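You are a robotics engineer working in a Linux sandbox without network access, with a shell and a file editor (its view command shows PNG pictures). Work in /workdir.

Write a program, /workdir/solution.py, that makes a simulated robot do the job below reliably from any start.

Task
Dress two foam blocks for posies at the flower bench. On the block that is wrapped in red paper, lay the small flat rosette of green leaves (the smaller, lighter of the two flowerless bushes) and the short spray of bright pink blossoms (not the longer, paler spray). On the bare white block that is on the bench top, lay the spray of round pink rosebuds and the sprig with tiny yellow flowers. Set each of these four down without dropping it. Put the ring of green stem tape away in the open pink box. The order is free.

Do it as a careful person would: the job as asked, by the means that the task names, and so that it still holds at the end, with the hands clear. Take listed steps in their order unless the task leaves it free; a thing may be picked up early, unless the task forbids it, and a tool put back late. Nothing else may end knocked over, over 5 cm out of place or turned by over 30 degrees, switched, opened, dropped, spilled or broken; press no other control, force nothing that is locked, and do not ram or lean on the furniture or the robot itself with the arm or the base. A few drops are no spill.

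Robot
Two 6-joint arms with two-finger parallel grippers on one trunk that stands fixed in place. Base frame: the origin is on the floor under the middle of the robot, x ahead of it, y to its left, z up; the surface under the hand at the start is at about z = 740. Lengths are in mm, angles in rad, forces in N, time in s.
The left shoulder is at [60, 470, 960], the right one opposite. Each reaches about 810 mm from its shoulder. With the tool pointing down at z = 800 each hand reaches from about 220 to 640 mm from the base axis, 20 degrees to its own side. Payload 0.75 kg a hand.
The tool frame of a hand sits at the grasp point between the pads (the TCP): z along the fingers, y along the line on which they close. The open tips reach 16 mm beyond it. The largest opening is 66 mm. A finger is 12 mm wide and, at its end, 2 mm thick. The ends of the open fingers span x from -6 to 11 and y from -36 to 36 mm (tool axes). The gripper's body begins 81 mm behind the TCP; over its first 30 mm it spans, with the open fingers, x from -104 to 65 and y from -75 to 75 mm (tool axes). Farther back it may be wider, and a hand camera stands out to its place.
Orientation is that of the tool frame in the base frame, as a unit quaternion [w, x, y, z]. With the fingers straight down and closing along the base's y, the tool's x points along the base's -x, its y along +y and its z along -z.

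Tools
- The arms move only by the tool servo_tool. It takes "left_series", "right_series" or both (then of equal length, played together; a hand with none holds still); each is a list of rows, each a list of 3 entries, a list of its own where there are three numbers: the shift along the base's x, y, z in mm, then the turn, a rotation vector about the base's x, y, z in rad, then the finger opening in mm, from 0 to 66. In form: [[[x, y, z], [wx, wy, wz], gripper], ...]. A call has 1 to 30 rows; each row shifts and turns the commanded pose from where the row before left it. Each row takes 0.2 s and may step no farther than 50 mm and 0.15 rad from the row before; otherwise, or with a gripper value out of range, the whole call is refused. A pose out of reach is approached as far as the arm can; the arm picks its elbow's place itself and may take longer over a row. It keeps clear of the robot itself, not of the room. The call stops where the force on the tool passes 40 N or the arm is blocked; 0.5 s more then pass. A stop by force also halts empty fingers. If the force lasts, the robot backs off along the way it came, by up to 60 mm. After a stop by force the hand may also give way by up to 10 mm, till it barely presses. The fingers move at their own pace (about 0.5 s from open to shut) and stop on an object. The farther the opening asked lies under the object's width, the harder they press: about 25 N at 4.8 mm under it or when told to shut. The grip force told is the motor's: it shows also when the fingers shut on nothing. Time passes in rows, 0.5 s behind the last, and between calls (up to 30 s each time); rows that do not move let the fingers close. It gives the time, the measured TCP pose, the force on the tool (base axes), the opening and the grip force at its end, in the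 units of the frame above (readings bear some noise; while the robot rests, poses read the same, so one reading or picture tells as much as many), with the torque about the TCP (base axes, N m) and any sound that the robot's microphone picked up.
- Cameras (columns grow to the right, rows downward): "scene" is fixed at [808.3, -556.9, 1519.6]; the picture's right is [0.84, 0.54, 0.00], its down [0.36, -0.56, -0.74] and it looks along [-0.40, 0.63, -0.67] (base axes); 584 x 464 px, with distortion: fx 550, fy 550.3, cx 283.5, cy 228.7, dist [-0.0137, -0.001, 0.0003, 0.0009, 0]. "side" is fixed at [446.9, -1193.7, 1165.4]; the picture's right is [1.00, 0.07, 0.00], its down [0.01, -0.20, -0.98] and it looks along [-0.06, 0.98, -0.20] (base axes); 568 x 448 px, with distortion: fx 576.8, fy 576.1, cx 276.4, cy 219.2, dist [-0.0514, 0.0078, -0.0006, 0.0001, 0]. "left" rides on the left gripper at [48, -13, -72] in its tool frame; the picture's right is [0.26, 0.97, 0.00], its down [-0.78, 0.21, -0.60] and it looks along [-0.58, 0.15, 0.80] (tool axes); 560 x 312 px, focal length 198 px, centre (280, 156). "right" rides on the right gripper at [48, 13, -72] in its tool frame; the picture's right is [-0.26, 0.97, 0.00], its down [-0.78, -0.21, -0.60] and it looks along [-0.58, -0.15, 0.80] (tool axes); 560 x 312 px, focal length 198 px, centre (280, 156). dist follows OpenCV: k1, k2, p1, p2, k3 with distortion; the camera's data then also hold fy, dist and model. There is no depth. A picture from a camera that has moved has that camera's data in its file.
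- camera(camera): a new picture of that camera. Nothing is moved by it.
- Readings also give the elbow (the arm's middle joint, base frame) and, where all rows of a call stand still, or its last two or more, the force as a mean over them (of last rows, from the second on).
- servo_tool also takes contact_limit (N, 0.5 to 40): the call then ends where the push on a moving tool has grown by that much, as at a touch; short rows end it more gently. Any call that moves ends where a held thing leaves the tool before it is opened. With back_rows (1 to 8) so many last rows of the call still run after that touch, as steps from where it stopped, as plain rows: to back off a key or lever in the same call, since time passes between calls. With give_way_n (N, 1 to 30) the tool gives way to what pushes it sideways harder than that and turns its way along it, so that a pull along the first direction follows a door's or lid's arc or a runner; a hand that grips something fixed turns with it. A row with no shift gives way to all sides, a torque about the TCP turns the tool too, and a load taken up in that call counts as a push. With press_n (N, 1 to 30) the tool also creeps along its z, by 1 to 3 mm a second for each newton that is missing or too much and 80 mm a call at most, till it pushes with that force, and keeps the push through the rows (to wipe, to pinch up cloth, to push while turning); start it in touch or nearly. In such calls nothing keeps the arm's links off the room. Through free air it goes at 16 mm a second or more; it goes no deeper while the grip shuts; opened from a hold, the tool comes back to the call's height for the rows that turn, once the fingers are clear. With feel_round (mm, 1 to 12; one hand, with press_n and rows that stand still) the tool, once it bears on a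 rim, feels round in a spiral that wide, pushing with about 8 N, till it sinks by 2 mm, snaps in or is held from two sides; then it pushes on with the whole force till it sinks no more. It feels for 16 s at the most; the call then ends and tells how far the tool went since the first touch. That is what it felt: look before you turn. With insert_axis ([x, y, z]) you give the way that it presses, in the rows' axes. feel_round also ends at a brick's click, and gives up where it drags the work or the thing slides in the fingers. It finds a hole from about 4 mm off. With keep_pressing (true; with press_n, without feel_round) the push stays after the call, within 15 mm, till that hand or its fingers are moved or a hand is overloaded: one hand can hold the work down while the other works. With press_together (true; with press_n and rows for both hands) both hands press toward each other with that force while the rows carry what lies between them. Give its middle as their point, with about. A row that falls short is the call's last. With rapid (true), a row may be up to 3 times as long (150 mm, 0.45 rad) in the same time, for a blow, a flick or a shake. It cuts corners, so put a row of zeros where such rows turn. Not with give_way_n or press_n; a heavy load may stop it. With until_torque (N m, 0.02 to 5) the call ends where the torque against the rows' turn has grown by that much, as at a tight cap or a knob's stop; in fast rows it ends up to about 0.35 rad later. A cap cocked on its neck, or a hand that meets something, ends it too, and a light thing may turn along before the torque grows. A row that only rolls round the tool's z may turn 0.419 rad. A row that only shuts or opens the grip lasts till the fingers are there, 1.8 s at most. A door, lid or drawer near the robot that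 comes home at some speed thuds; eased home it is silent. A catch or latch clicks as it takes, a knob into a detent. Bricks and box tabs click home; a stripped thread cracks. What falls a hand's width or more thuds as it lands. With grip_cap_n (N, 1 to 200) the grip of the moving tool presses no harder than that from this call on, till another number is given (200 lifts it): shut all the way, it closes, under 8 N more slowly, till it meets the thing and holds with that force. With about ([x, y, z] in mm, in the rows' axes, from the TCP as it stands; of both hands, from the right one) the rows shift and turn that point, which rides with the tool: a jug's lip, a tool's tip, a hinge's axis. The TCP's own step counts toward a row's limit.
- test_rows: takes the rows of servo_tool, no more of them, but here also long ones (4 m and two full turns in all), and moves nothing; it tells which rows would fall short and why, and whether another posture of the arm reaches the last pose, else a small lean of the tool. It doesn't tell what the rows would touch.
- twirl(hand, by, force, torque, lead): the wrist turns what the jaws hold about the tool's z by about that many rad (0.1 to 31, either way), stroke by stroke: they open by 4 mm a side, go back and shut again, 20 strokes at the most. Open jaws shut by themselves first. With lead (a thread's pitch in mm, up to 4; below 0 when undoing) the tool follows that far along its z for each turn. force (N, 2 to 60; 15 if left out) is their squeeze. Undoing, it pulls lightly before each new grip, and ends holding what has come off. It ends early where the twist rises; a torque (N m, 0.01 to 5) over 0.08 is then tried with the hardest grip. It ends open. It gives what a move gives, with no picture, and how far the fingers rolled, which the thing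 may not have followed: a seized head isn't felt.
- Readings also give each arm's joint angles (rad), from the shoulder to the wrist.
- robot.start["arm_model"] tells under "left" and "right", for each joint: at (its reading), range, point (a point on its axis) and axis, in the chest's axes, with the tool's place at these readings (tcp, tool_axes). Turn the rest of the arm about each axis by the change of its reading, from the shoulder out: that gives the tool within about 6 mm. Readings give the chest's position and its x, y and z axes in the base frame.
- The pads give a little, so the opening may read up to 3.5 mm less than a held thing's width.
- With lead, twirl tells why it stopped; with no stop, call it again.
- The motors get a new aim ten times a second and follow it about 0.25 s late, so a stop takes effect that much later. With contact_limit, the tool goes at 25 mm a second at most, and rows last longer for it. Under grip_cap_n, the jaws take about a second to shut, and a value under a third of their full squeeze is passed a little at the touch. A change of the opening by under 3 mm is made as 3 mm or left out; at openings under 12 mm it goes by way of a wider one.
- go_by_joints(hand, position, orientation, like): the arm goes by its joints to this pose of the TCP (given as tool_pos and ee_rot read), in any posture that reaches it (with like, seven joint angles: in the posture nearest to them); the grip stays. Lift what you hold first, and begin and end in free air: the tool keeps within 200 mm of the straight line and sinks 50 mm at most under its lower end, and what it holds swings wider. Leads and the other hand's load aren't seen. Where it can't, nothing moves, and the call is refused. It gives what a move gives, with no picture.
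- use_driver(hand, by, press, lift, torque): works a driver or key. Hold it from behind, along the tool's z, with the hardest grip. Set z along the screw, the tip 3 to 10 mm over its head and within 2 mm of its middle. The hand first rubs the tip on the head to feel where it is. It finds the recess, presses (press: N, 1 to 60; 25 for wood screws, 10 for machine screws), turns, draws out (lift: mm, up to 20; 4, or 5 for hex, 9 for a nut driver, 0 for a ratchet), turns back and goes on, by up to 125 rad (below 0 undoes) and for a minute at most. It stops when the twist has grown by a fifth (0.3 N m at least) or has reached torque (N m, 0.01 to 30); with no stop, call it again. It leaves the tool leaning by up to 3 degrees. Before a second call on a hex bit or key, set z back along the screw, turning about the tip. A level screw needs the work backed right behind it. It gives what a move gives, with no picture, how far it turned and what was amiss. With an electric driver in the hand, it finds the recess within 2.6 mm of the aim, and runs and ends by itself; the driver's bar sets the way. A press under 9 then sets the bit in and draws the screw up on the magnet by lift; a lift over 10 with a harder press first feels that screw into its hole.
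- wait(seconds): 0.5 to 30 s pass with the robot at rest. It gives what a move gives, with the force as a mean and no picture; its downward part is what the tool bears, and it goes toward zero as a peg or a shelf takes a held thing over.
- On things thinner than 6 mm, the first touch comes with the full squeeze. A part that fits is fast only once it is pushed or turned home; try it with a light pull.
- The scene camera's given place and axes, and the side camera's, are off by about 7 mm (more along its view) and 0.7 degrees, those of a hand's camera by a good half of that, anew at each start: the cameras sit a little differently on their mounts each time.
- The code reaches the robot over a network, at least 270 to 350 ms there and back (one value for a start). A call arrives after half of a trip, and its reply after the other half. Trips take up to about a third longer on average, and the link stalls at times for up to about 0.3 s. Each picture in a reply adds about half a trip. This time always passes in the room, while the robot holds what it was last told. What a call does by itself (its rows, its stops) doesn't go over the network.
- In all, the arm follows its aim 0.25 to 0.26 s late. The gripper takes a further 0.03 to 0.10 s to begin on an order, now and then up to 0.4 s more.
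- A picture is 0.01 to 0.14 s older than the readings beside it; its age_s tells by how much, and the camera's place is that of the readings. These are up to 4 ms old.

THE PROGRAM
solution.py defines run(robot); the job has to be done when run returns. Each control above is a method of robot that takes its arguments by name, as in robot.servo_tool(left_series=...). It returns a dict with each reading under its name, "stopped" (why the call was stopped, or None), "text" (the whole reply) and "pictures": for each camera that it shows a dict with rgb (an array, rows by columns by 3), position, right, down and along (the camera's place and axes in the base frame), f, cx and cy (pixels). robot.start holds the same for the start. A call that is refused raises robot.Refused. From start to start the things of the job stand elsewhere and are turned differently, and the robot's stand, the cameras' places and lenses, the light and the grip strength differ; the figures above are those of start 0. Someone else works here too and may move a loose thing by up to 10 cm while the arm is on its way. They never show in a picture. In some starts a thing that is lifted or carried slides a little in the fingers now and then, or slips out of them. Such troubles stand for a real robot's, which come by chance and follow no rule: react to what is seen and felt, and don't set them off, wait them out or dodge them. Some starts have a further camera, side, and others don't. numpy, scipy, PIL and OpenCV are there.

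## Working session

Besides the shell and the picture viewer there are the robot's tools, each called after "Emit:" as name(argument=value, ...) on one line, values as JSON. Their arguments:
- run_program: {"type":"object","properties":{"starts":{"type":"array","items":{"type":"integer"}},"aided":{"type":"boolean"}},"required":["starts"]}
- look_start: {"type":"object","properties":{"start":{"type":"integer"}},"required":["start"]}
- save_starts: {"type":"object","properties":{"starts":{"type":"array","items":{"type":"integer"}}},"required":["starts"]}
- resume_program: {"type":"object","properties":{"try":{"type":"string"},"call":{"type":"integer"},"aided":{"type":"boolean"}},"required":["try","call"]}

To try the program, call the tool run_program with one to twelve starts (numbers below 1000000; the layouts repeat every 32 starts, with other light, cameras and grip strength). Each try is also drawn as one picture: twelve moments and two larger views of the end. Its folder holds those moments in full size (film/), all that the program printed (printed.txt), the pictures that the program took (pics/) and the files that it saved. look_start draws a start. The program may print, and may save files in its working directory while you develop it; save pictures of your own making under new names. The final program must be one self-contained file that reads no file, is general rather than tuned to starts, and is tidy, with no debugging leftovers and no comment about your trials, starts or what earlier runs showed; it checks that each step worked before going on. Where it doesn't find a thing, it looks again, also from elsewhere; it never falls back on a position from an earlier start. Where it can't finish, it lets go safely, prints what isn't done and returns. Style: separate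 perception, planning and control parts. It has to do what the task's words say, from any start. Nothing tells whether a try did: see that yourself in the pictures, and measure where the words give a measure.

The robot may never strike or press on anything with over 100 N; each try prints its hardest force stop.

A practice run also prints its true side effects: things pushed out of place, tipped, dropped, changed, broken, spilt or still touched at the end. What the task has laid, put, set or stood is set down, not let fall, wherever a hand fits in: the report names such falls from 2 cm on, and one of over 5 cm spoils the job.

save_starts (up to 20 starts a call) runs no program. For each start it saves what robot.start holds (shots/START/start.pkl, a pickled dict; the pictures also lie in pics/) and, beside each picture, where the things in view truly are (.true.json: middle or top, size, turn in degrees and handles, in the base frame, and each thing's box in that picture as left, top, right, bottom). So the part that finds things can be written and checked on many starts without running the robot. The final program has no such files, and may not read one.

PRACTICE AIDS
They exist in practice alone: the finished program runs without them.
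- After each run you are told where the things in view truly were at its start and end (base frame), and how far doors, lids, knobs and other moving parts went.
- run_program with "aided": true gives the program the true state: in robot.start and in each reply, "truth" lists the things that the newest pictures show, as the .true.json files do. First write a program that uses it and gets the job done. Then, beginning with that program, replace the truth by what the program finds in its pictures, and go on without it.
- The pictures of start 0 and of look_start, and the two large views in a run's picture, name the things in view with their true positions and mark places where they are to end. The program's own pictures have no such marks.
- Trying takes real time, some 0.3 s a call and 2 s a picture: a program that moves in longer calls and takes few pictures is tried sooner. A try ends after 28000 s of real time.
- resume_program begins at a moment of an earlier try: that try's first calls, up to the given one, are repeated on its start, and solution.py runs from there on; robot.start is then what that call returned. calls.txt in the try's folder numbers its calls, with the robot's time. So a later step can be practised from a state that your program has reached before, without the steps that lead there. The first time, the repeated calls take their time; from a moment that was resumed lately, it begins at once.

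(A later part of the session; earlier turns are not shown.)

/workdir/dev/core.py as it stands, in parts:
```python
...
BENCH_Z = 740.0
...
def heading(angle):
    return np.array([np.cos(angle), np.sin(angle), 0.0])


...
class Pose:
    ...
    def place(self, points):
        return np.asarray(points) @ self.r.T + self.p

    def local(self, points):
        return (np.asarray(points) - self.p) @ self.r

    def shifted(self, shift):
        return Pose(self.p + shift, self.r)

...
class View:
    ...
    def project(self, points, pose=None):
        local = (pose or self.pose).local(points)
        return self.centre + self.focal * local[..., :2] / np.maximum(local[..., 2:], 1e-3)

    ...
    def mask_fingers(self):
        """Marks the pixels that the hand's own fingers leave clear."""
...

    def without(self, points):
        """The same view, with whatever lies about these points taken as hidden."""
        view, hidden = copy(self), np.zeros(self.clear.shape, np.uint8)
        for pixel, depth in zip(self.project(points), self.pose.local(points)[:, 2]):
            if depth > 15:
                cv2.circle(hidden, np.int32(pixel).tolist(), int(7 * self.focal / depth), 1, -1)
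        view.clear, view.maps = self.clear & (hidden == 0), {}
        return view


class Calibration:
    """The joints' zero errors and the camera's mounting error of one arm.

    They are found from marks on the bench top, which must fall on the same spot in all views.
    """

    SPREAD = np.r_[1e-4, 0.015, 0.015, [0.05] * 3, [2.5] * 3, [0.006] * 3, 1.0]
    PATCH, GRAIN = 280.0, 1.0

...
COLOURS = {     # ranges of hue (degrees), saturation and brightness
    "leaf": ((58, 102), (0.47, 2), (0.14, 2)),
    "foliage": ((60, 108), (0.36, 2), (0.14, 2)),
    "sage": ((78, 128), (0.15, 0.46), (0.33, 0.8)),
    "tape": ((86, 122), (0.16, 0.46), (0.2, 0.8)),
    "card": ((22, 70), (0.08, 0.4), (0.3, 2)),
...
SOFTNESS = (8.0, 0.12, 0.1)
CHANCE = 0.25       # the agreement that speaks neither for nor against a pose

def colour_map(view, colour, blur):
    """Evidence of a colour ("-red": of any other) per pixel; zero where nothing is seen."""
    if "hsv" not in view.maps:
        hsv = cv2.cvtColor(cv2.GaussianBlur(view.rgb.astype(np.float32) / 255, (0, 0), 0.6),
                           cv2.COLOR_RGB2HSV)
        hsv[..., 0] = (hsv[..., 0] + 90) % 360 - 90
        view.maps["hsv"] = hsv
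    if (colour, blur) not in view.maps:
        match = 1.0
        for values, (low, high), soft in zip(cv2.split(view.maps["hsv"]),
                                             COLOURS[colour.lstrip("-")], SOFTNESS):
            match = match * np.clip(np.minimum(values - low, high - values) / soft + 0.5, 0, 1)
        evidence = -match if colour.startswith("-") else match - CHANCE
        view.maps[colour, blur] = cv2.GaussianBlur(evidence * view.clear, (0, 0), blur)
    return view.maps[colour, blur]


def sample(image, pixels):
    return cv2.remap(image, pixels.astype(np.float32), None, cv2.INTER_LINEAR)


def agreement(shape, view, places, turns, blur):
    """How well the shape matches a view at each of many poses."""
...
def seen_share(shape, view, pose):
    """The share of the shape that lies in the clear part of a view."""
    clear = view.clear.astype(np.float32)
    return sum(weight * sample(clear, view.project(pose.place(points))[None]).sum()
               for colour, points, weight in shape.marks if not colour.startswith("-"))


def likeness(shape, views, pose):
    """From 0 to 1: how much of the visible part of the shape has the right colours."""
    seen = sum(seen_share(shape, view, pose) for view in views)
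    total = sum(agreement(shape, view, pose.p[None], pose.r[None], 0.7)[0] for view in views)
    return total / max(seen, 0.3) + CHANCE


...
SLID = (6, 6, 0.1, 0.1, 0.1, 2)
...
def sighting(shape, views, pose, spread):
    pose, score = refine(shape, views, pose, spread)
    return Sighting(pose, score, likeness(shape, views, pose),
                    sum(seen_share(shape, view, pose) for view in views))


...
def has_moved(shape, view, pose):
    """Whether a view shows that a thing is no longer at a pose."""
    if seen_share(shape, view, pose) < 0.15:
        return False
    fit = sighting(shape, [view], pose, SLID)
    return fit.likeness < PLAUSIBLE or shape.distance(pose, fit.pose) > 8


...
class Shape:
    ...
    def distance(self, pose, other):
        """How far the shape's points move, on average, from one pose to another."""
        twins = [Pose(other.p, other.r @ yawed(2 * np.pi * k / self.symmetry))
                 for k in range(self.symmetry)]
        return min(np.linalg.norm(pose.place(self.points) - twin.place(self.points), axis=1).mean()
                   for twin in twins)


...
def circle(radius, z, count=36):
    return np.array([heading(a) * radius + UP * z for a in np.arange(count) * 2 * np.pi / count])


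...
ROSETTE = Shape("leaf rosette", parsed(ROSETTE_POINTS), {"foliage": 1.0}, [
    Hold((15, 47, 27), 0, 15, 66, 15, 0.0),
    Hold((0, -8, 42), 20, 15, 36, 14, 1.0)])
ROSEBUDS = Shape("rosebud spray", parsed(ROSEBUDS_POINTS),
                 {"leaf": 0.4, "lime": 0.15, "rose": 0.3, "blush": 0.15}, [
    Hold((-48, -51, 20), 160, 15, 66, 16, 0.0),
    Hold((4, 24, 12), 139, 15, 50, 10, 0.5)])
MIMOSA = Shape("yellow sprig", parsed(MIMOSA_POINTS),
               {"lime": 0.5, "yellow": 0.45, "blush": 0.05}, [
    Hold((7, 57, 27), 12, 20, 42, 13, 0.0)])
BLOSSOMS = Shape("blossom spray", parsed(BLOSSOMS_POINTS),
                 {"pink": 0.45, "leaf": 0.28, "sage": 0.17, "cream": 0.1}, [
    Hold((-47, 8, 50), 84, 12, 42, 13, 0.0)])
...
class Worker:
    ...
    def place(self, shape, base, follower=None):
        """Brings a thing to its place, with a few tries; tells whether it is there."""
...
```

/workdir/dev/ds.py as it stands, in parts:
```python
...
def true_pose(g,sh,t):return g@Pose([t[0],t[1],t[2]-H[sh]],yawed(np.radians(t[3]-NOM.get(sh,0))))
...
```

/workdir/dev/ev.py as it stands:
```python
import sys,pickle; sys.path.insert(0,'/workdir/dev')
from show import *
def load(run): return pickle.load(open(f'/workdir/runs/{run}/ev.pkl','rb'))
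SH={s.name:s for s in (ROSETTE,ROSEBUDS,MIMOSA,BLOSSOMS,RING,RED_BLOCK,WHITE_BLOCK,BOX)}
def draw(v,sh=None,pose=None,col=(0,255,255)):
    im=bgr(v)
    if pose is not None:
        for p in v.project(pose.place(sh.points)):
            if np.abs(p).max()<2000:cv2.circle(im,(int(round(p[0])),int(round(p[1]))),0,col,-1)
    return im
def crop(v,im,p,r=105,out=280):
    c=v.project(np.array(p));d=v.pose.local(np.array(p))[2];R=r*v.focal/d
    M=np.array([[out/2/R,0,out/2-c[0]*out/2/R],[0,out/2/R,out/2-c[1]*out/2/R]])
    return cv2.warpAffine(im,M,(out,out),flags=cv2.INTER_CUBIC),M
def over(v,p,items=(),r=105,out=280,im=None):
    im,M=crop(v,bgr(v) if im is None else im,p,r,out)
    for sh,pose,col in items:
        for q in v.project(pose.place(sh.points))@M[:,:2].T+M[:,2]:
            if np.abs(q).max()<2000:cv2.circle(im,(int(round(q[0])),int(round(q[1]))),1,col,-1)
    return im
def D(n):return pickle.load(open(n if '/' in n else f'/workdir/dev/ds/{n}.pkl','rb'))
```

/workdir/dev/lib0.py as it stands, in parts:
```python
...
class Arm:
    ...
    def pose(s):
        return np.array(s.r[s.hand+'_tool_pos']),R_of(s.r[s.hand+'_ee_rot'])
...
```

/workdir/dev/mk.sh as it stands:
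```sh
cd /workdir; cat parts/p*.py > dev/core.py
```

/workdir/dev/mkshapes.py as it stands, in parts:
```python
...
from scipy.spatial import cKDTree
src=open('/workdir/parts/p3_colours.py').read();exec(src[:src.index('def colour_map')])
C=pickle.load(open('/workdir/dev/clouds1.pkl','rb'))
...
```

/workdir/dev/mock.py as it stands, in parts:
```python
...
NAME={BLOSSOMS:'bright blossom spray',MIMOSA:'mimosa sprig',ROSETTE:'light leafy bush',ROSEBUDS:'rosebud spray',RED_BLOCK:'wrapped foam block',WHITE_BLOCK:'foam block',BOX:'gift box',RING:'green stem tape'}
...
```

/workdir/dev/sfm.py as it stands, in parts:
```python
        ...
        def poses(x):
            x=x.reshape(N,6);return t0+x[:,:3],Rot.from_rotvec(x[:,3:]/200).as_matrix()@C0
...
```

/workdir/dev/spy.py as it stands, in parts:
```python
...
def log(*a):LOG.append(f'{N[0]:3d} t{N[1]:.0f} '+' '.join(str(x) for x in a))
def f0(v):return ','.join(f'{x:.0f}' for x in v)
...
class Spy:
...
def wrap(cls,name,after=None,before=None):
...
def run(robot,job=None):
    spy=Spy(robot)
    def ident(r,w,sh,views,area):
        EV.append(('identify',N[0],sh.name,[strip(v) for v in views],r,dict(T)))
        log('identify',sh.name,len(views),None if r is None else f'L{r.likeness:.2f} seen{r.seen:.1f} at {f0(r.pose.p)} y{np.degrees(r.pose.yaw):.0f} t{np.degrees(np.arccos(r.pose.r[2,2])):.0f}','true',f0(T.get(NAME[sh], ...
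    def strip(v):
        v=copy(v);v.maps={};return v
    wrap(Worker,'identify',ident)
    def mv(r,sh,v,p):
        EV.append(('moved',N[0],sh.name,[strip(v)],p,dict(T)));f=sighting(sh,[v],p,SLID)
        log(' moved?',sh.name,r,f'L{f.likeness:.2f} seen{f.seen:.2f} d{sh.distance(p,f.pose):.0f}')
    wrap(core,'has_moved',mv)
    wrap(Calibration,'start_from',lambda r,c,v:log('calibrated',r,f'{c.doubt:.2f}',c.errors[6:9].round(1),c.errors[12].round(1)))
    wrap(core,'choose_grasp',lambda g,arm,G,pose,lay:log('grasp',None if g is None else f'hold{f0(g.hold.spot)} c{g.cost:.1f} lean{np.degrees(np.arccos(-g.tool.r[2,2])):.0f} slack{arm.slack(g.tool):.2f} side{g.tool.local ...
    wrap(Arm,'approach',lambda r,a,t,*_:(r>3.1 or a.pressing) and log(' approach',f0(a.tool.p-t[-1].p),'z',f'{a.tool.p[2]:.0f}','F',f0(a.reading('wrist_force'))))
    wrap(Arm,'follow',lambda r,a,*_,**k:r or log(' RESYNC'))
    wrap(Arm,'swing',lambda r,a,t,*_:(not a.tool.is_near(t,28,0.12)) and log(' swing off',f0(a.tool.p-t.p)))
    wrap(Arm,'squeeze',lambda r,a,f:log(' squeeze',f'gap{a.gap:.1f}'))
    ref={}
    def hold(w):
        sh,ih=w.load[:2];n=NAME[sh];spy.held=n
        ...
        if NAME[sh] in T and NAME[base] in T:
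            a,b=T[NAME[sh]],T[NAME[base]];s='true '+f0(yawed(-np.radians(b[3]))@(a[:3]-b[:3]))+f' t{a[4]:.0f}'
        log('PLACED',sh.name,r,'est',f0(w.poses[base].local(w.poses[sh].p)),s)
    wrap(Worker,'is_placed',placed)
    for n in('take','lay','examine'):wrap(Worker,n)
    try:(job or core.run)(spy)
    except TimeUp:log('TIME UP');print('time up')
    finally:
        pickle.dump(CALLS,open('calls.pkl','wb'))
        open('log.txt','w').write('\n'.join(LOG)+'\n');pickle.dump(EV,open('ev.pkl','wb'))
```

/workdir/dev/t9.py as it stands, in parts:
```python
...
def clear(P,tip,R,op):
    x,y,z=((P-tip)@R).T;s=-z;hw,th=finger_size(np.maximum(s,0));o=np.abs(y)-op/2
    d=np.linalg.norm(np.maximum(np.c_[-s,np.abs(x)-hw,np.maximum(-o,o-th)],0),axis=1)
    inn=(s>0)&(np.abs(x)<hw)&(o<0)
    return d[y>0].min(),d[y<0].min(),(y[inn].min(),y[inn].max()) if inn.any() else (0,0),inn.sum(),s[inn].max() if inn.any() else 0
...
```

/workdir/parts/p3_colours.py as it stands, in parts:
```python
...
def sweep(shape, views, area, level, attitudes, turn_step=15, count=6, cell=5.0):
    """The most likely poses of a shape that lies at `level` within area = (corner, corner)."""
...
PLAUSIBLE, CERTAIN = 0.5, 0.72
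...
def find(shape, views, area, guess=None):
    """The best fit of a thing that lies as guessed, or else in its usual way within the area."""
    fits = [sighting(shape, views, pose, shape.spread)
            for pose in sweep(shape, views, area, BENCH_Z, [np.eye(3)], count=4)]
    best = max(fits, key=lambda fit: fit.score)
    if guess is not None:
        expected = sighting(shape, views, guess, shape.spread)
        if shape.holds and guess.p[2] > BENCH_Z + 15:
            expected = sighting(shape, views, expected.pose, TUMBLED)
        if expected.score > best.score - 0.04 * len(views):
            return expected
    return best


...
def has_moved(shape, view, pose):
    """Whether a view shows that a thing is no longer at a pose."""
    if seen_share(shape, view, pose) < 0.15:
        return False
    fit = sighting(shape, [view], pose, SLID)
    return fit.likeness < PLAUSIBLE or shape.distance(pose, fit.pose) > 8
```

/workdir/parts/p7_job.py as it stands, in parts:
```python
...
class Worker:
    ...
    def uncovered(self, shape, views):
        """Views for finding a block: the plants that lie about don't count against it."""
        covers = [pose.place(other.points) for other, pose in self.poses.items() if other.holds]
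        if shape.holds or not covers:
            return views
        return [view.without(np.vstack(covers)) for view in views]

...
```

```bash
cd /workdir; python3 - <<'E'
p='parts/p2_camera.py';s=open(p).read()
old=s[s.index('    def without(self, points):'):s.index('class Calibration')]
new='''    def covered_by(self, points, radius):
        """The pixels that show what lies within `radius` mm of these points."""
        covered = np.zeros(self.clear.shape, np.uint8)
        for pixel, depth in zip(self.project(points), self.pose.local(points)[:, 2]):
            if depth > 15:
                cv2.circle(covered, np.int32(pixel).tolist(), int(radius * self.focal / depth), 1, -1)
        return covered > 0

    def without(self, hidden):
        """The same view, with some more pixels taken as hidden."""
        view = copy(self)
        view.clear, view.maps = self.clear & ~hidden, {}
        return view


'''
s=s.replace(old,new);open(p,'w').write(s)
p='parts/p3_colours.py';s=open(p).read()
old=s[s.index('def colour_map('):s.index('def sample(')]
new='''def colour_match(view, colour):
    """From 0 to 1 for each pixel: whether it has this colour."""
    if "hsv" not in view.maps:
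        hsv = cv2.cvtColor(cv2.GaussianBlur(view.rgb.astype(np.float32) / 255, (0, 0), 0.6),
                           cv2.COLOR_RGB2HSV)
        hsv[..., 0] = (hsv[..., 0] + 90) % 360 - 90
        view.maps["hsv"] = hsv
    match = 1.0
    for values, (low, high), soft in zip(cv2.split(view.maps["hsv"]), COLOURS[colour], SOFTNESS):
        match = match * np.clip(np.minimum(values - low, high - values) / soft + 0.5, 0, 1)
    return match


def colour_map(view, colour, blur):
    """Evidence of a colour ("-red": of any other) per pixel; zero where nothing is seen."""
    if (colour, blur) not in view.maps:
        match = colour_match(view, colour.lstrip("-"))
        evidence = -match if colour.startswith("-") else match - CHANCE
        view.maps[colour, blur] = cv2.GaussianBlur(evidence * view.clear, (0, 0), blur)
    return view.maps[colour, blur]


def uncovered(block, view, plants):
    """A view in which the plants (as points) that may hide a block don't count against it."""
    shows_block = colour_match(view, block.marks[0][0]) > 0.5
    return view.without(view.covered_by(plants, 13) & ~shows_block)


'''
s=s.replace(old,new);open(p,'w').write(s)
E
sh dev/mk.sh
cat > dev/e4.py <<'E'
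import sys,glob; sys.path.insert(0,'/workdir/dev')
from ds import *
import core
PLS=(ROSETTE,BLOSSOMS,MIMOSA,ROSEBUDS)
rng=np.random.default_rng(0)
for name in sys.argv[1].split(','):
    R=[]
    for f in sorted(glob.glob(f'/workdir/dev/ds/*_{name}.pkl')):
        d=D(f);sh=SH[d['name']];tp=true_pose(d['gauge'],sh,d['truth'][NAME[sh]]);tp.p[2]=740
        V=d['views']
        cov=np.vstack([true_pose(d['gauge'],o,d['truth'][NAME[o]]).place(o.points) for o in PLS if NAME[o] in d['truth']])
        if d['kind']=='moved':tp=d['old']
        for v in V:
            v.mask_fingers();v=uncovered(sh,v,cov)
            row=[]
            for dist in(0,20,40,80):
                p=tp.shifted(heading(rng.uniform(0,7))*dist)
                fit=sighting(sh,[v],p,SLID);s0=agreement(sh,v,p.p[None],p.r[None],.7)[0]
                row.append([seen_share(sh,v,p),likeness(sh,[v],p),fit.likeness,sh.distance(p,fit.pose),fit.score-s0,has_moved(sh,v,p)])
            R.append(row)
            if row[0][-1]:print(f.split('/')[-1],np.round(row[0],2))
    R=np.array(R,float)
    for k,dist in enumerate((0,20,40,80)):
        r=R[:,k];ok=r[:,0]>.15
        print(name,dist,len(r),'seen',ok.sum(),'alarm',r[:,-1].sum(),'L0',np.percentile(r[ok,1],[0,10,50,90]).round(2),'L',np.percentile(r[ok,2],[0,10,50,90]).round(2),'gain',np.percentile(r[ok,4],[10,50,90,100]).round(3))
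E
OMP_NUM_THREADS=1 python3 dev/e4.py m_red,i_red,m_white,i_white
```

```text
013_start0_068_m_red.pkl [0.46 0.96 0.99 9.56 0.01 1.  ]
015_start13_069_m_red.pkl [ 0.51  0.84  0.96 12.55  0.03  1.  ]
m_red 0 38 seen 25 alarm 2.0 L0 [0.68 0.84 0.93 1.  ] L [0.69 0.92 0.96 0.99] gain [0.01  0.022 0.038 0.069]
m_red 20 38 seen 24 alarm 17.0 L0 [0.14 0.34 0.66 0.86] L [0.66 0.85 0.95 0.99] gain [0.016 0.115 0.238 0.3  ]
m_red 40 38 seen 21 alarm 14.0 L0 [0.09 0.3  0.65 0.9 ] L [0.27 0.48 0.75 0.96] gain [0.012 0.047 0.096 0.178]
m_red 80 38 seen 21 alarm 19.0 L0 [0.06 0.15 0.31 0.58] L [0.15 0.3  0.48 0.64] gain [0.013 0.04  0.076 0.131]
013_start4_117_i_red.pkl [ 0.17  0.64  0.8  16.2   0.02  1.  ]
013_start4_153_i_red.pkl [0.28 0.91 0.96 8.56 0.02 1.  ]
015_start13_137_i_red.pkl [0.43 0.37 0.43 6.92 0.04 1.  ]
i_red 0 32 seen 31 alarm 3.0 L0 [0.37 0.68 0.89 0.96] L [0.43 0.8  0.94 0.97] gain [0.014 0.037 0.067 0.09 ]
i_red 20 32 seen 29 alarm 26.0 L0 [0.   0.26 0.46 0.71] L [0.47 0.65 0.9  0.97] gain [0.046 0.145 0.309 0.349]
i_red 40 32 seen 27 alarm 23.0 L0 [0.02 0.1  0.28 0.54] L [0.2  0.44 0.63 0.91] gain [0.027 0.075 0.249 0.452]
i_red 80 32 seen 29 alarm 28.0 L0 [-0.04  0.07  0.2   0.39] L [0.12 0.19 0.32 0.74] gain [0.013 0.039 0.106 0.185]
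013_start3_134_m_white.pkl [ 0.52  0.77  0.87 13.55  0.1   1.  ]
m_white 0 29 seen 28 alarm 1.0 L0 [0.65 0.75 0.94 0.99] L [0.85 0.91 0.97 0.99] gain [0.007 0.033 0.103 0.164]
m_white 20 29 seen 25 alarm 22.0 L0 [0.32 0.39 0.57 0.69] L [0.64 0.73 0.94 0.99] gain [0.066 0.176 0.257 0.316]
m_white 40 29 seen 18 alarm 16.0 L0 [-0.01  0.32  0.46  0.62] L [0.53 0.58 0.81 0.98] gain [0.05  0.192 0.255 0.327]
m_white 80 29 seen 23 alarm 23.0 L0 [-0.    0.11  0.24  0.32] L [-0.    0.27  0.41  0.67] gain [0.011 0.045 0.135 0.165]
i_white 0 10 seen 10 alarm 0.0 L0 [0.79 0.8  0.88 0.94] L [0.92 0.93 0.96 0.97] gain [0.004 0.091 0.168 0.204]
i_white 20 10 seen 10 alarm 8.0 L0 [0.21 0.27 0.39 0.66] L [0.76 0.85 0.95 0.98] gain [0.079 0.314 0.384 0.405]
i_white 40 10 seen 10 alarm 9.0 L0 [0.08 0.09 0.31 0.5 ] L [0.32 0.45 0.63 0.92] gain [0.043 0.142 0.2   0.303]
i_white 80 10 seen 10 alarm 10.0 L0 [-0.07  0.06  0.11  0.18] L [0.19 0.22 0.32 0.38] gain [0.026 0.06  0.094 0.117]
```

```bash
cd /workdir; python3 - <<'E'
p='parts/p3_colours.py';s=open(p).read()
s=s.replace('''    return fit.likeness < PLAUSIBLE or shape.distance(pose, fit.pose) > 8
''','''    gain = fit.likeness - likeness(shape, [view], pose)
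    return fit.likeness < PLAUSIBLE or (gain > 0.12 and shape.distance(pose, fit.pose) > 8)
''')
s=s.replace('''            for pose in sweep(shape, views, area, BENCH_Z, [np.eye(3)], count=4)]
''','''            for pose in sweep(shape, views, area, BENCH_Z, [np.eye(3)], count=4)]
''')
open(p,'w').write(s)
p='parts/p7_job.py';s=open(p).read()
s=s.replace('''        return [view.without(np.vstack(covers)) for view in views]''','''        return [uncovered(shape, view, np.vstack(covers)) for view in views]''')
open(p,'w').write(s)
p='dev/spy.py';s=open(p).read()
s=s.replace('''    wrap(Worker,'identify',ident)
''','''    wrap(Worker,'identify',ident)
    def bear(r,w,shapes):
        EV.append(('survey',N[0],w.arm.hand,[strip(v) for v in w.arm.calibration.views],{k.name:v for k,v in w.poses.items()},dict(T)))
        log('bearings',' '.join(f'{k.name.split()[0]}:{f0(v.p[:2])},y{np.degrees(v.yaw):.0f}' for k,v in w.poses.items()))
    wrap(Worker,'get_bearings',bear)
''')
s=s.replace('''        pickle.dump(CALLS''','''        import resource;log('rss',resource.getrusage(0).ru_maxrss//1024)
        pickle.dump(CALLS''')
open(p,'w').write(s)
E
sh dev/mk.sh; OMP_NUM_THREADS=1 python3 dev/mock.py 17
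```

```text
17 167 t322 cpu24 15,15,41 -25,-25,44 20,-30,46 0,25,46 []
```

Emit:
run_program(starts=[48,49,50,51,52,53,54,55], aided=false)

```text
start 48: the program ran to its end; ended at 373 s after 169 calls; force stops 0; side effects: none; picture: runs/016_start48/film.png
truly, at the start (base frame, mm): light leafy bush middle [277.0, 283.0, 766.0], turned -90.0 degrees; wrapped foam block middle [342.0, 62.0, 761.0], turned 131.0 degrees; rosebud spray middle [355.0, 477.0, 756.0], turned -55.0 degrees; foam block middle [440.0, 240.0, 763.0], turned -90.0 degrees; mimosa sprig middle [590.0, 68.0, 759.0], turned -91.0 degrees; bright blossom spray middle [735.0, 269.0, 766.0], turned -90.0 degrees; green stem tape middle [308.0, -99.0, 746.0], turned -94.0 degrees; gift box middle [330.0, -271.0, 788.0], turned 48.0 degrees; black paper offcut middle [607.0, -97.0, 744.0], its own corners [[533.0, -40.0, 756.0], [550.0, -155.0, 751.0], [675.0, -179.0, 741.0], [669.0, -15.0, 740.0]], 100% lying open
truly, at the end (base frame, mm): light leafy bush middle [372.0, 69.0, 807.0], turned 168.0 degrees; wrapped foam block middle [340.0, 62.0, 761.0], turned 131.0 degrees; rosebud spray middle [412.0, 250.0, 802.0], turned 67.0 degrees; foam block middle [440.0, 240.0, 763.0], turned -90.0 degrees; mimosa sprig middle [474.0, 261.0, 800.0], turned -22.0 degrees; bright blossom spray middle [313.0, 72.0, 806.0], turned -88.0 degrees; green stem tape middle [328.0, -276.0, 750.0], turned -40.0 degrees; gift box middle [330.0, -271.0, 788.0], turned 48.0 degrees; gold wrapping sheet middle [587.0, -273.0, 747.0], its own corners [[499.0, -201.0, 750.0], [515.0, -362.0, 740.0], [674.0, -348.0, 740.0], [660.0, -184.0, 740.0]], 100% lying open; small grey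 offcut middle [640.0, -343.0, 747.0], its own corners [[617.0, -278.0, 754.0], [621.0, -346.0, 745.0], [662.0, -454.0, 741.0], [660.0, -293.0, 753.0]], 100% lying open

start 49: the program ran to its end; ended at 397 s after 177 calls; force stops 0; side effects: none; picture: runs/016_start49/film.png
truly, at the start (base frame, mm): light leafy bush middle [277.0, 283.0, 766.0], turned -90.0 degrees; wrapped foam block middle [397.0, 46.0, 761.0], turned 173.0 degrees; rosebud spray middle [372.0, 458.0, 756.0], turned -164.0 degrees; foam block middle [428.0, 243.0, 763.0], turned -6.0 degrees; mimosa sprig middle [590.0, 68.0, 759.0], turned -91.0 degrees; bright blossom spray middle [735.0, 270.0, 766.0], turned -90.0 degrees; green stem tape middle [304.0, -110.0, 746.0], turned -167.0 degrees; gift box middle [365.0, -278.0, 788.0], turned -40.0 degrees; black paper offcut middle [607.0, -97.0, 744.0], its own corners [[533.0, -40.0, 756.0], [550.0, -154.0, 751.0], [675.0, -178.0, 741.0], [669.0, -15.0, 740.0]], 100% lying open; short maroon offcut middle [636.0, -109.0, 742.0], its own corners [[595.0, -81.0, 742.0], [580.0, -156.0, 748.0], [691.0, -184.0, 741.0], [678.0, -15.0, 740.0]], 100% lying open; tool drawer middle [375.0, -98.0, 617.0], slid to 0.0 (shut 0.0, open 300.0); gold wrapping sheet middle [587.0, -273.0, 747.0], its own corners [[499.0, -201.0, 750.0], [515.0, -362.0, 740.0], [674.0, -348.0, 740.0], [660.0, -184.0, 740.0]], 100% lying open
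truly, at the end (base frame, mm): light leafy bush middle [429.0, 76.0, 807.0], turned -161.0 degrees; wrapped foam block middle [397.0, 46.0, 761.0], turned 173.0 degrees; rosebud spray middle [437.0, 262.0, 800.0], turned -32.0 degrees; foam block middle [428.0, 243.0, 763.0], turned -6.0 degrees; mimosa sprig middle [445.0, 207.0, 800.0], turned -117.0 degrees; bright blossom spray middle [389.0, 35.0, 805.0], turned -62.0 degrees; green stem tape middle [362.0, -284.0, 750.0], turned 85.0 degrees; gift box middle [365.0, -278.0, 788.0], turned -40.0 degrees; gold wrapping sheet middle [587.0, -273.0, 747.0], its own corners [[499.0, -201.0, 750.0], [515.0, -362.0, 740.0], [674.0, -348.0, 740.0], [660.0, -184.0, 740.0]], 100% lying open; small grey offcut middle [640.0, -343.0, 747.0], its own corners [[617.0, -278.0, 754.0], [622.0, -346.0, 745.0], [662.0, -454.0, 741.0], [660.0, -293.0, 753.0]], 100% lying open; strip of tape middle [194.0, 732.0, 740.0], its own corners [[164.0, 737.0, 740.0], [164.0, 725.0, 740.0], [224.0, 727.0, 740.0], [224.0, 739.0, 740.0]], 100% lying open
truly, parts that move: tool drawer slides from 0 (shut) to 300 (open) mm: 0 at the start, 0 to 0 on the way, 0 at the end

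start 50: the program ran to its end; ended at 449 s after 205 calls; force stops 0; side effects: none; picture: runs/016_start50/film.png
truly, at the start (base frame, mm): light leafy bush middle [277.0, 283.0, 766.0], turned -90.0 degrees; wrapped foam block middle [301.0, 56.0, 761.0], turned 87.0 degrees; rosebud spray middle [401.0, 487.0, 756.0], turned 176.0 degrees; foam block middle [448.0, 239.0, 763.0], turned 89.0 degrees; mimosa sprig middle [590.0, 68.0, 759.0], turned -91.0 degrees; bright blossom spray middle [735.0, 269.0, 766.0], turned -90.0 degrees; green stem tape middle [353.0, -88.0, 746.0], turned 2.0 degrees; gift box middle [408.0, -232.0, 788.0], turned -8.0 degrees; black paper offcut middle [607.0, -97.0, 744.0], its own corners [[533.0, -40.0, 756.0], [550.0, -155.0, 751.0], [675.0, -179.0, 741.0], [669.0, -15.0, 740.0]], 100% lying open; short maroon offcut middle [636.0, -109.0, 742.0], its own corners [[595.0, -81.0, 742.0], [580.0, -156.0, 748.0], [691.0, -184.0, 741.0], [678.0, -15.0, 740.0]], 100% lying open; gold wrapping sheet middle [587.0, -273.0, 747.0], its own corners [[499.0, -201.0, 750.0], [515.0, -362.0, 740.0], [674.0, -348.0, 740.0], [660.0, -184.0, 740.0]], 100% lying open
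truly, at the end (base frame, mm): light leafy bush middle [323.0, 68.0, 807.0], turned -163.0 degrees; wrapped foam block middle [301.0, 65.0, 761.0], turned 85.0 degrees; rosebud spray middle [410.0, 242.0, 801.0], turned 63.0 degrees; foam block middle [447.0, 239.0, 763.0], turned 89.0 degrees; mimosa sprig middle [477.0, 260.0, 801.0], turned -24.0 degrees; bright blossom spray middle [266.0, 43.0, 811.0], turned -65.0 degrees; green stem tape middle [401.0, -232.0, 750.0], turned -121.0 degrees; gift box middle [408.0, -232.0, 788.0], turned -8.0 degrees; gold wrapping sheet middle [587.0, -273.0, 747.0], its own corners [[499.0, -201.0, 750.0], [515.0, -362.0, 740.0], [674.0, -348.0, 740.0], [660.0, -184.0, 740.0]], 100% lying open; small grey offcut middle [640.0, -343.0, 747.0], its own corners [[617.0, -278.0, 754.0], [621.0, -346.0, 745.0], [662.0, -454.0, 741.0], [660.0, -293.0, 753.0]], 100% lying open
truly, parts that move: ribbon drawer slides from 0 (shut) to 300 (open) mm: 0 at the start, 0 to 0 on the way, 0 at the end

start 51: the program ran to its end; ended at 455 s after 201 calls; force stops 0; side effects: none; picture: runs/016_start51/film.png
truly, at the start (base frame, mm): light leafy bush middle [303.0, 222.0, 766.0], turned -177.0 degrees; wrapped foam block middle [394.0, 52.0, 761.0], turned -104.0 degrees; rosebud spray middle [393.0, 543.0, 756.0], turned -124.0 degrees; foam block middle [447.0, 295.0, 763.0], turned 91.0 degrees; mimosa sprig middle [590.0, 68.0, 759.0], turned -91.0 degrees; bright blossom spray middle [735.0, 269.0, 766.0], turned -90.0 degrees; green stem tape middle [366.0, -123.0, 746.0], turned 112.0 degrees; gift box middle [388.0, -303.0, 788.0], turned -164.0 degrees; black paper offcut middle [607.0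, -97.0, 744.0], its own corners [[533.0, -40.0, 756.0], [550.0, -155.0, 751.0], [675.0, -179.0, 741.0], [669.0, -15.0, 740.0]], 100% lying open; short maroon offcut middle [636.0, -109.0, 742.0], its own corners [[595.0, -81.0, 742.0], [580.0, -156.0, 748.0], [691.0, -184.0, 741.0], [678.0, -15.0, 740.0]], 100% lying open; gold wrapping sheet middle [587.0, -273.0, 747.0], its own corners [[499.0, -201.0, 750.0], [515.0, -362.0, 740.0], [674.0, -348.0, 740.0], [660.0, -184.0, 740.0]], 100% lying open
truly, at the end (base frame, mm): light leafy bush middle [420.0, 60.0, 807.0], turned -171.0 degrees; wrapped foam block middle [395.0, 57.0, 761.0], turned -107.0 degrees; rosebud spray middle [420.0, 302.0, 800.0], turned 64.0 degrees; foam block middle [447.0, 295.0, 763.0], turned 91.0 degrees; mimosa sprig middle [473.0, 313.0, 801.0], turned -24.0 degrees; bright blossom spray middle [358.0, 44.0, 811.0], turned -81.0 degrees; green stem tape middle [384.0, -304.0, 750.0], turned -53.0 degrees; gift box middle [388.0, -303.0, 788.0], turned -164.0 degrees; gold wrapping sheet middle [587.0, -273.0, 747.0], its own corners [[499.0, -201.0, 750.0], [515.0, -362.0, 740.0], [674.0, -348.0, 740.0], [660.0, -184.0, 740.0]], 100% lying open; small grey offcut middle [640.0, -343.0, 747.0], its own corners [[617.0, -278.0, 754.0], [621.0, -346.0, 745.0], [662.0, -454.0, 741.0], [660.0, -293.0, 753.0]], 100% lying open

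start 52: the program ran to its end; ended at 377 s after 183 calls; force stops 0; side effects: none; picture: runs/016_start52/film.png
truly, at the start (base frame, mm): light leafy bush middle [277.0, 383.0, 766.0], turned -90.0 degrees; wrapped foam block middle [392.0, 170.0, 761.0], turned 129.0 degrees; rosebud spray middle [391.0, 533.0, 756.0], turned 5.0 degrees; foam block middle [444.0, 367.0, 763.0], turned 174.0 degrees; mimosa sprig middle [590.0, 168.0, 759.0], turned -91.0 degrees; bright blossom spray middle [735.0, 370.0, 766.0], turned -90.0 degrees; green stem tape middle [399.0, -45.0, 746.0], turned 30.0 degrees; gift box middle [364.0, -217.0, 788.0], turned 44.0 degrees; small grey offcut middle [640.0, -243.0, 747.0], its own corners [[617.0, -178.0, 754.0], [622.0, -246.0, 745.0], [662.0, -354.0, 741.0], [660.0, -193.0, 753.0]], 100% lying open
truly, at the end (base frame, mm): light leafy bush middle [405.0, 207.0, 807.0], turned -131.0 degrees; wrapped foam block middle [392.0, 170.0, 761.0], turned 129.0 degrees; rosebud spray middle [454.0, 386.0, 800.0], turned -33.0 degrees; foam block middle [444.0, 367.0, 763.0], turned 174.0 degrees; mimosa sprig middle [462.0, 332.0, 800.0], turned -118.0 degrees; bright blossom spray middle [380.0, 155.0, 807.0], turned -22.0 degrees; green stem tape middle [358.0, -224.0, 750.0], turned -25.0 degrees; gift box middle [364.0, -217.0, 788.0], turned 44.0 degrees
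truly, parts that move: tool drawer slides from 0 (shut) to 300 (open) mm: 0 at the start, 0 to 0 on the way, 0 at the end

start 53: the program ran to its end; ended at 398 s after 174 calls; force stops 0; side effects: none; picture: runs/016_start53/film.png
truly, at the start (base frame, mm): light leafy bush middle [277.0, 333.0, 766.0], turned -90.0 degrees; wrapped foam block middle [405.0, 130.0, 761.0], turned -85.0 degrees; rosebud spray middle [400.0, 530.0, 756.0], turned -106.0 degrees; foam block middle [434.0, 344.0, 763.0], turned -158.0 degrees; mimosa sprig middle [590.0, 118.0, 759.0], turned -91.0 degrees; bright blossom spray middle [735.0, 319.0, 766.0], turned -90.0 degrees; green stem tape middle [324.0, -35.0, 746.0], turned -90.0 degrees; gift box middle [388.0, -266.0, 788.0], turned 2.0 degrees
truly, at the end (base frame, mm): light leafy bush middle [379.0, 112.0, 807.0], turned 24.0 degrees; wrapped foam block middle [405.0, 130.0, 761.0], turned -85.0 degrees; rosebud spray middle [424.0, 369.0, 810.0], turned -13.0 degrees; foam block middle [434.0, 344.0, 763.0], turned -158.0 degrees; mimosa sprig middle [468.0, 323.0, 800.0], turned -92.0 degrees; bright blossom spray middle [429.0, 139.0, 807.0], turned 121.0 degrees; green stem tape middle [387.0, -269.0, 750.0], turned -167.0 degrees; gift box middle [388.0, -266.0, 788.0], turned 2.0 degrees; gold wrapping sheet middle [587.0, -223.0, 747.0], its own corners [[499.0, -151.0, 750.0], [515.0, -312.0, 740.0], [674.0, -298.0, 740.0], [660.0, -134.0, 740.0]], 100% lying open; small grey offcut middle [640.0, -293.0, 747.0], its own corners [[617.0, -228.0, 754.0], [621.0, -296.0, 745.0], [662.0, -404.0, 741.0], [660.0, -243.0, 753.0]], 100% lying open

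start 54: the program ran to its end; ended at 444 s after 190 calls; force stops 0; side effects: none; picture: runs/016_start54/film.png
truly, at the start (base frame, mm): light leafy bush middle [277.0, 283.0, 766.0], turned -90.0 degrees; wrapped foam block middle [391.0, 81.0, 761.0], turned 74.0 degrees; rosebud spray middle [491.0, 530.0, 756.0], turned -129.0 degrees; foam block middle [439.0, 255.0, 763.0], turned 0.0 degrees; mimosa sprig middle [590.0, 68.0, 759.0], turned -91.0 degrees; bright blossom spray middle [735.0, 269.0, 766.0], turned -90.0 degrees; green stem tape middle [326.0, -109.0, 746.0], turned 74.0 degrees; gift box middle [391.0, -284.0, 788.0], turned 120.0 degrees; black paper offcut middle [607.0, -97.0, 744.0], its own corners [[533.0, -40.0, 756.0], [550.0, -155.0, 751.0], [675.0, -179.0, 741.0], [669.0, -15.0, 740.0]], 100% lying open; short maroon offcut middle [636.0, -109.0, 742.0], its own corners [[595.0, -81.0, 742.0], [580.0, -156.0, 748.0], [691.0, -184.0, 741.0], [678.0, -15.0, 740.0]], 100% lying open; gold wrapping sheet middle [587.0, -273.0, 747.0], its own corners [[499.0, -201.0, 750.0], [515.0, -362.0, 740.0], [674.0, -348.0, 740.0], [660.0, -184.0, 740.0]], 100% lying open
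truly, at the end (base frame, mm): light leafy bush middle [395.0, 76.0, 807.0], turned -106.0 degrees; wrapped foam block middle [391.0, 82.0, 761.0], turned 73.0 degrees; rosebud spray middle [444.0, 283.0, 800.0], turned -39.0 degrees; foam block middle [439.0, 255.0, 763.0], turned 0.0 degrees; mimosa sprig middle [460.0, 224.0, 801.0], turned -113.0 degrees; bright blossom spray middle [257.0, 4.0, 785.0], turned -2.0 degrees; green stem tape middle [388.0, -287.0, 750.0], turned -62.0 degrees; gift box middle [391.0, -284.0, 788.0], turned 120.0 degrees; gold wrapping sheet middle [587.0, -273.0, 747.0], its own corners [[499.0, -201.0, 750.0], [515.0, -362.0, 740.0], [674.0, -348.0, 740.0], [660.0, -184.0, 740.0]], 100% lying open; strip of tape middle [196.0, 706.0, 740.0], its own corners [[166.0, 709.0, 740.0], [167.0, 697.0, 740.0], [227.0, 703.0, 740.0], [226.0, 715.0, 740.0]], 100% lying open; small grey offcut middle [640.0, -343.0, 747.0], its own corners [[617.0, -278.0, 754.0], [621.0, -346.0, 745.0], [662.0, -454.0, 741.0], [660.0, -293.0, 753.0]], 100% lying open; strip of tape middle [194.0, 732.0, 740.0], its own corners [[164.0, 737.0, 740.0], [164.0, 725.0, 740.0], [224.0, 726.0, 740.0], [224.0, 738.0, 740.0]], 100% lying open
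Setback: the blossom spray can't be found.
Not done: the blossom spray is not in its place.

start 55: the program ran to its end; ended at 504 s after 217 calls; force stops 0; side effects: none; picture: runs/016_start55/film.png
truly, at the start (base frame, mm): light leafy bush middle [277.0, 283.0, 766.0], turned -90.0 degrees; wrapped foam block middle [409.0, 15.0, 761.0], turned 35.0 degrees; rosebud spray middle [508.0, 447.0, 771.0], turned 135.0 degrees; foam block middle [440.0, 240.0, 763.0], turned -90.0 degrees; mimosa sprig middle [591.0, 68.0, 759.0], turned -89.0 degrees; bright blossom spray middle [735.0, 269.0, 766.0], turned -90.0 degrees; green stem tape middle [286.0, -155.0, 746.0], turned -167.0 degrees; gift box middle [420.0, -220.0, 788.0], turned -90.0 degrees
truly, at the end (base frame, mm): light leafy bush middle [440.0, 9.0, 807.0], turned -167.0 degrees; wrapped foam block middle [417.0, 22.0, 761.0], turned 34.0 degrees; rosebud spray middle [418.0, 258.0, 799.0], turned 56.0 degrees; foam block middle [443.0, 241.0, 763.0], turned -90.0 degrees; mimosa sprig middle [477.0, 265.0, 800.0], turned -23.0 degrees; bright blossom spray middle [387.0, 39.0, 808.0], turned -123.0 degrees; green stem tape middle [416.0, -219.0, 750.0], turned -19.0 degrees; gift box middle [420.0, -220.0, 788.0], turned -90.0 degrees; gold wrapping sheet middle [587.0, -273.0, 747.0], its own corners [[499.0, -201.0, 750.0], [515.0, -362.0, 740.0], [674.0, -348.0, 740.0], [660.0, -184.0, 740.0]], 100% lying open; small grey offcut middle [640.0, -343.0, 747.0], its own corners [[617.0, -278.0, 754.0], [621.0, -346.0, 745.0], [662.0, -454.0, 741.0], [660.0, -293.0, 753.0]], 100% lying open
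```

```bash
cd /workdir; for s in 54 ; do echo == $s; cat runs/016_start$s/log.txt | cut -c1-150; done; for s in 48 49 50 51 52 53 55; do echo == $s; grep -E '!|STOP|THUD|RESYNC|True L|rss|PLACED.*False|LOST' runs/016_start$s/log.txt | cut -c1-150; done
```

```text
== 54
 10 t21 calibrated True 0.25 [-0.3  2.   0.3] -0.1
 10 t21 bearings pink:390,-291,y28 tape:330,-116,y-5 red:523,-286,y-66
 14 t37 identify tape ring 2 L0.64 seen2.0 at 330,-117,738 y-3 t0 true 
 14 t37 grasp hold-34,-24,7 c0.1 lean0 slack0.56 side-0
 16 t45  moved? tape ring False L0.66 seen0.85 d1
 18 t48  moved? tape ring False L0.64 seen0.81 d1
 24 t57  squeeze gap7.6
 28 t69  moved? pink box False L0.82 seen0.42 d6
 32 t77 let go gap7.6 
 39 t94 identify tape ring 2 L0.75 seen2.0 at 390,-295,740 y-0 t0 true 
 39 t94  moved? pink box False L0.82 seen0.80 d3
 39 t94  moved? pink box False L0.84 seen0.84 d3
 39 t94 PLACED tape ring True est -2,-4,0 
 52 t125 calibrated True 0.14 [-6.6 -5.4  1. ] -1.5
 52 t125 bearings pink:390,-291,y28 tape:390,-295,y-0 red:387,85,y74 white:433,258,y-1 blossom:732,271,y1 leaf:276,287,y88 yellow:588,66,y0 rosebud:48
 56 t142 identify blossom spray 2 L0.84 seen2.0 at 733,268,740 y0 t1 true 
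 56 t142 grasp hold-47,8,50 c0.9 lean24 slack0.18 side24
 59 t157  moved? blossom spray False L0.84 seen0.87 d1
 61 t159  moved? blossom spray False L0.81 seen1.00 d1
 67 t170  squeeze gap12.9
 70 t182  moved? red block False L0.99 seen0.32 d2
 75 t190 let go gap8.1 
 82 t203 identify blossom spray 2 L0.54 seen1.5 at 324,-94,834 y-99 t91 true 
 86 t216 identify blossom spray 2 L0.64 seen1.4 at 299,-258,859 y-135 t77 true 
 89 t231  swing off -0,1,-30
 90 t231 identify blossom spray 2 L0.68 seen1.3 at 408,-200,875 y-140 t176 true 
 93 t241  swing off 0,1,-30
 94 t241 identify blossom spray 2 L0.72 seen1.2 at 292,-222,863 y-137 t121 true 
 94 t241 ! examine the blossom spray can't be found
 94 t241 ! is_placed the blossom spray can't be found
 98 t254 identify leaf rosette 2 L0.98 seen2.0 at 274,287,742 y88 t1 true 
 98 t254 grasp hold15,47,27 c0.0 lean0 slack0.25 side47
100 t263  moved? leaf rosette False L0.97 seen0.64 d1
102 t265  moved? leaf rosette False L0.96 seen0.62 d1
108 t275  squeeze gap45.6
111 t280  moved? red block False L0.42 seen0.07 d0
117 t290 let go gap45.6 
124 t304 identify leaf rosette 2 L0.96 seen2.0 at 393,79,778 y72 t2 true 
124 t304  moved? red block False L0.97 seen0.62 d1
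124 t304  moved? red block False L0.98 seen0.47 d3
124 t304 PLACED leaf rosette True est -4,-7,38 
128 t314 identify yellow sprig 2 L0.90 seen2.0 at 588,66,740 y0 t4 true 
128 t314 grasp hold7,57,27 c1.1 lean22 slack0.18 side-42
130 t324  moved? yellow sprig False L0.94 seen0.81 d1
132 t326  moved? yellow sprig False L0.91 seen0.68 d1
138 t337  squeeze gap13.7
141 t345  moved? white block False L0.98 seen0.57 d3
146 t353 let go gap9.8 
153 t366 identify yellow sprig 2 L0.89 seen2.0 at 454,225,781 y-23 t7 true 
153 t366  moved? white block False L0.98 seen0.70 d3
153 t366  moved? white block False L0.99 seen0.87 d2
153 t366 PLACED yellow sprig True est 22,-33,41 
157 t375 identify rosebud spray 2 L0.88 seen2.0 at 480,533,739 y-140 t2 true 
157 t375 grasp hold-48,-51,20 c0.9 lean0 slack0.58 side-66
159 t382  moved? rosebud spray False L0.83 seen1.00 d1
161 t384  moved? rosebud spray False L0.82 seen0.99 d1
168 t397  squeeze gap35.8
171 t404  moved? white block True L0.93 seen0.44 d9
175 t415 identify white block 2 L0.99 seen1.2 at 432,258,740 y-0 t0 true 
177 t418  moved? white block False L0.97 seen0.39 d5
182 t426 let go gap26.9 
189 t441 identify rosebud spray 2 L0.85 seen2.0 at 436,281,782 y-50 t2 true 
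189 t441  moved? white block False L0.96 seen0.51 d1
189 t441  moved? white block False L0.98 seen0.54 d1
189 t441 PLACED rosebud spray True est 4,23,42 
190 t444 rss 495
== 48
169 t373 rss 494
== 49
158 t359  moved? white block True L0.88 seen0.57 d13
177 t397 rss 496
== 50
 82 t188 PLACED blossom spray False est -28,27,34 
141 t318  moved? red block True L0.92 seen0.36 d9
205 t448 rss 500
== 51
 83 t193 PLACED blossom spray False est 37,-23,27 
201 t454 rss 500
== 52
158 t328  moved? white block True L0.90 seen0.52 d10
164 t340  moved? white block True L0.93 seen0.45 d8
183 t377 rss 494
== 53
156 t358  moved? white block True L0.98 seen0.36 d8
174 t398 rss 494
== 55
 82 t194 PLACED blossom spray False est -30,26,31 
113 t262  moved? red block True L0.97 seen0.72 d8
197 t456  moved? white block True L0.94 seen0.57 d11
217 t504 rss 508
```

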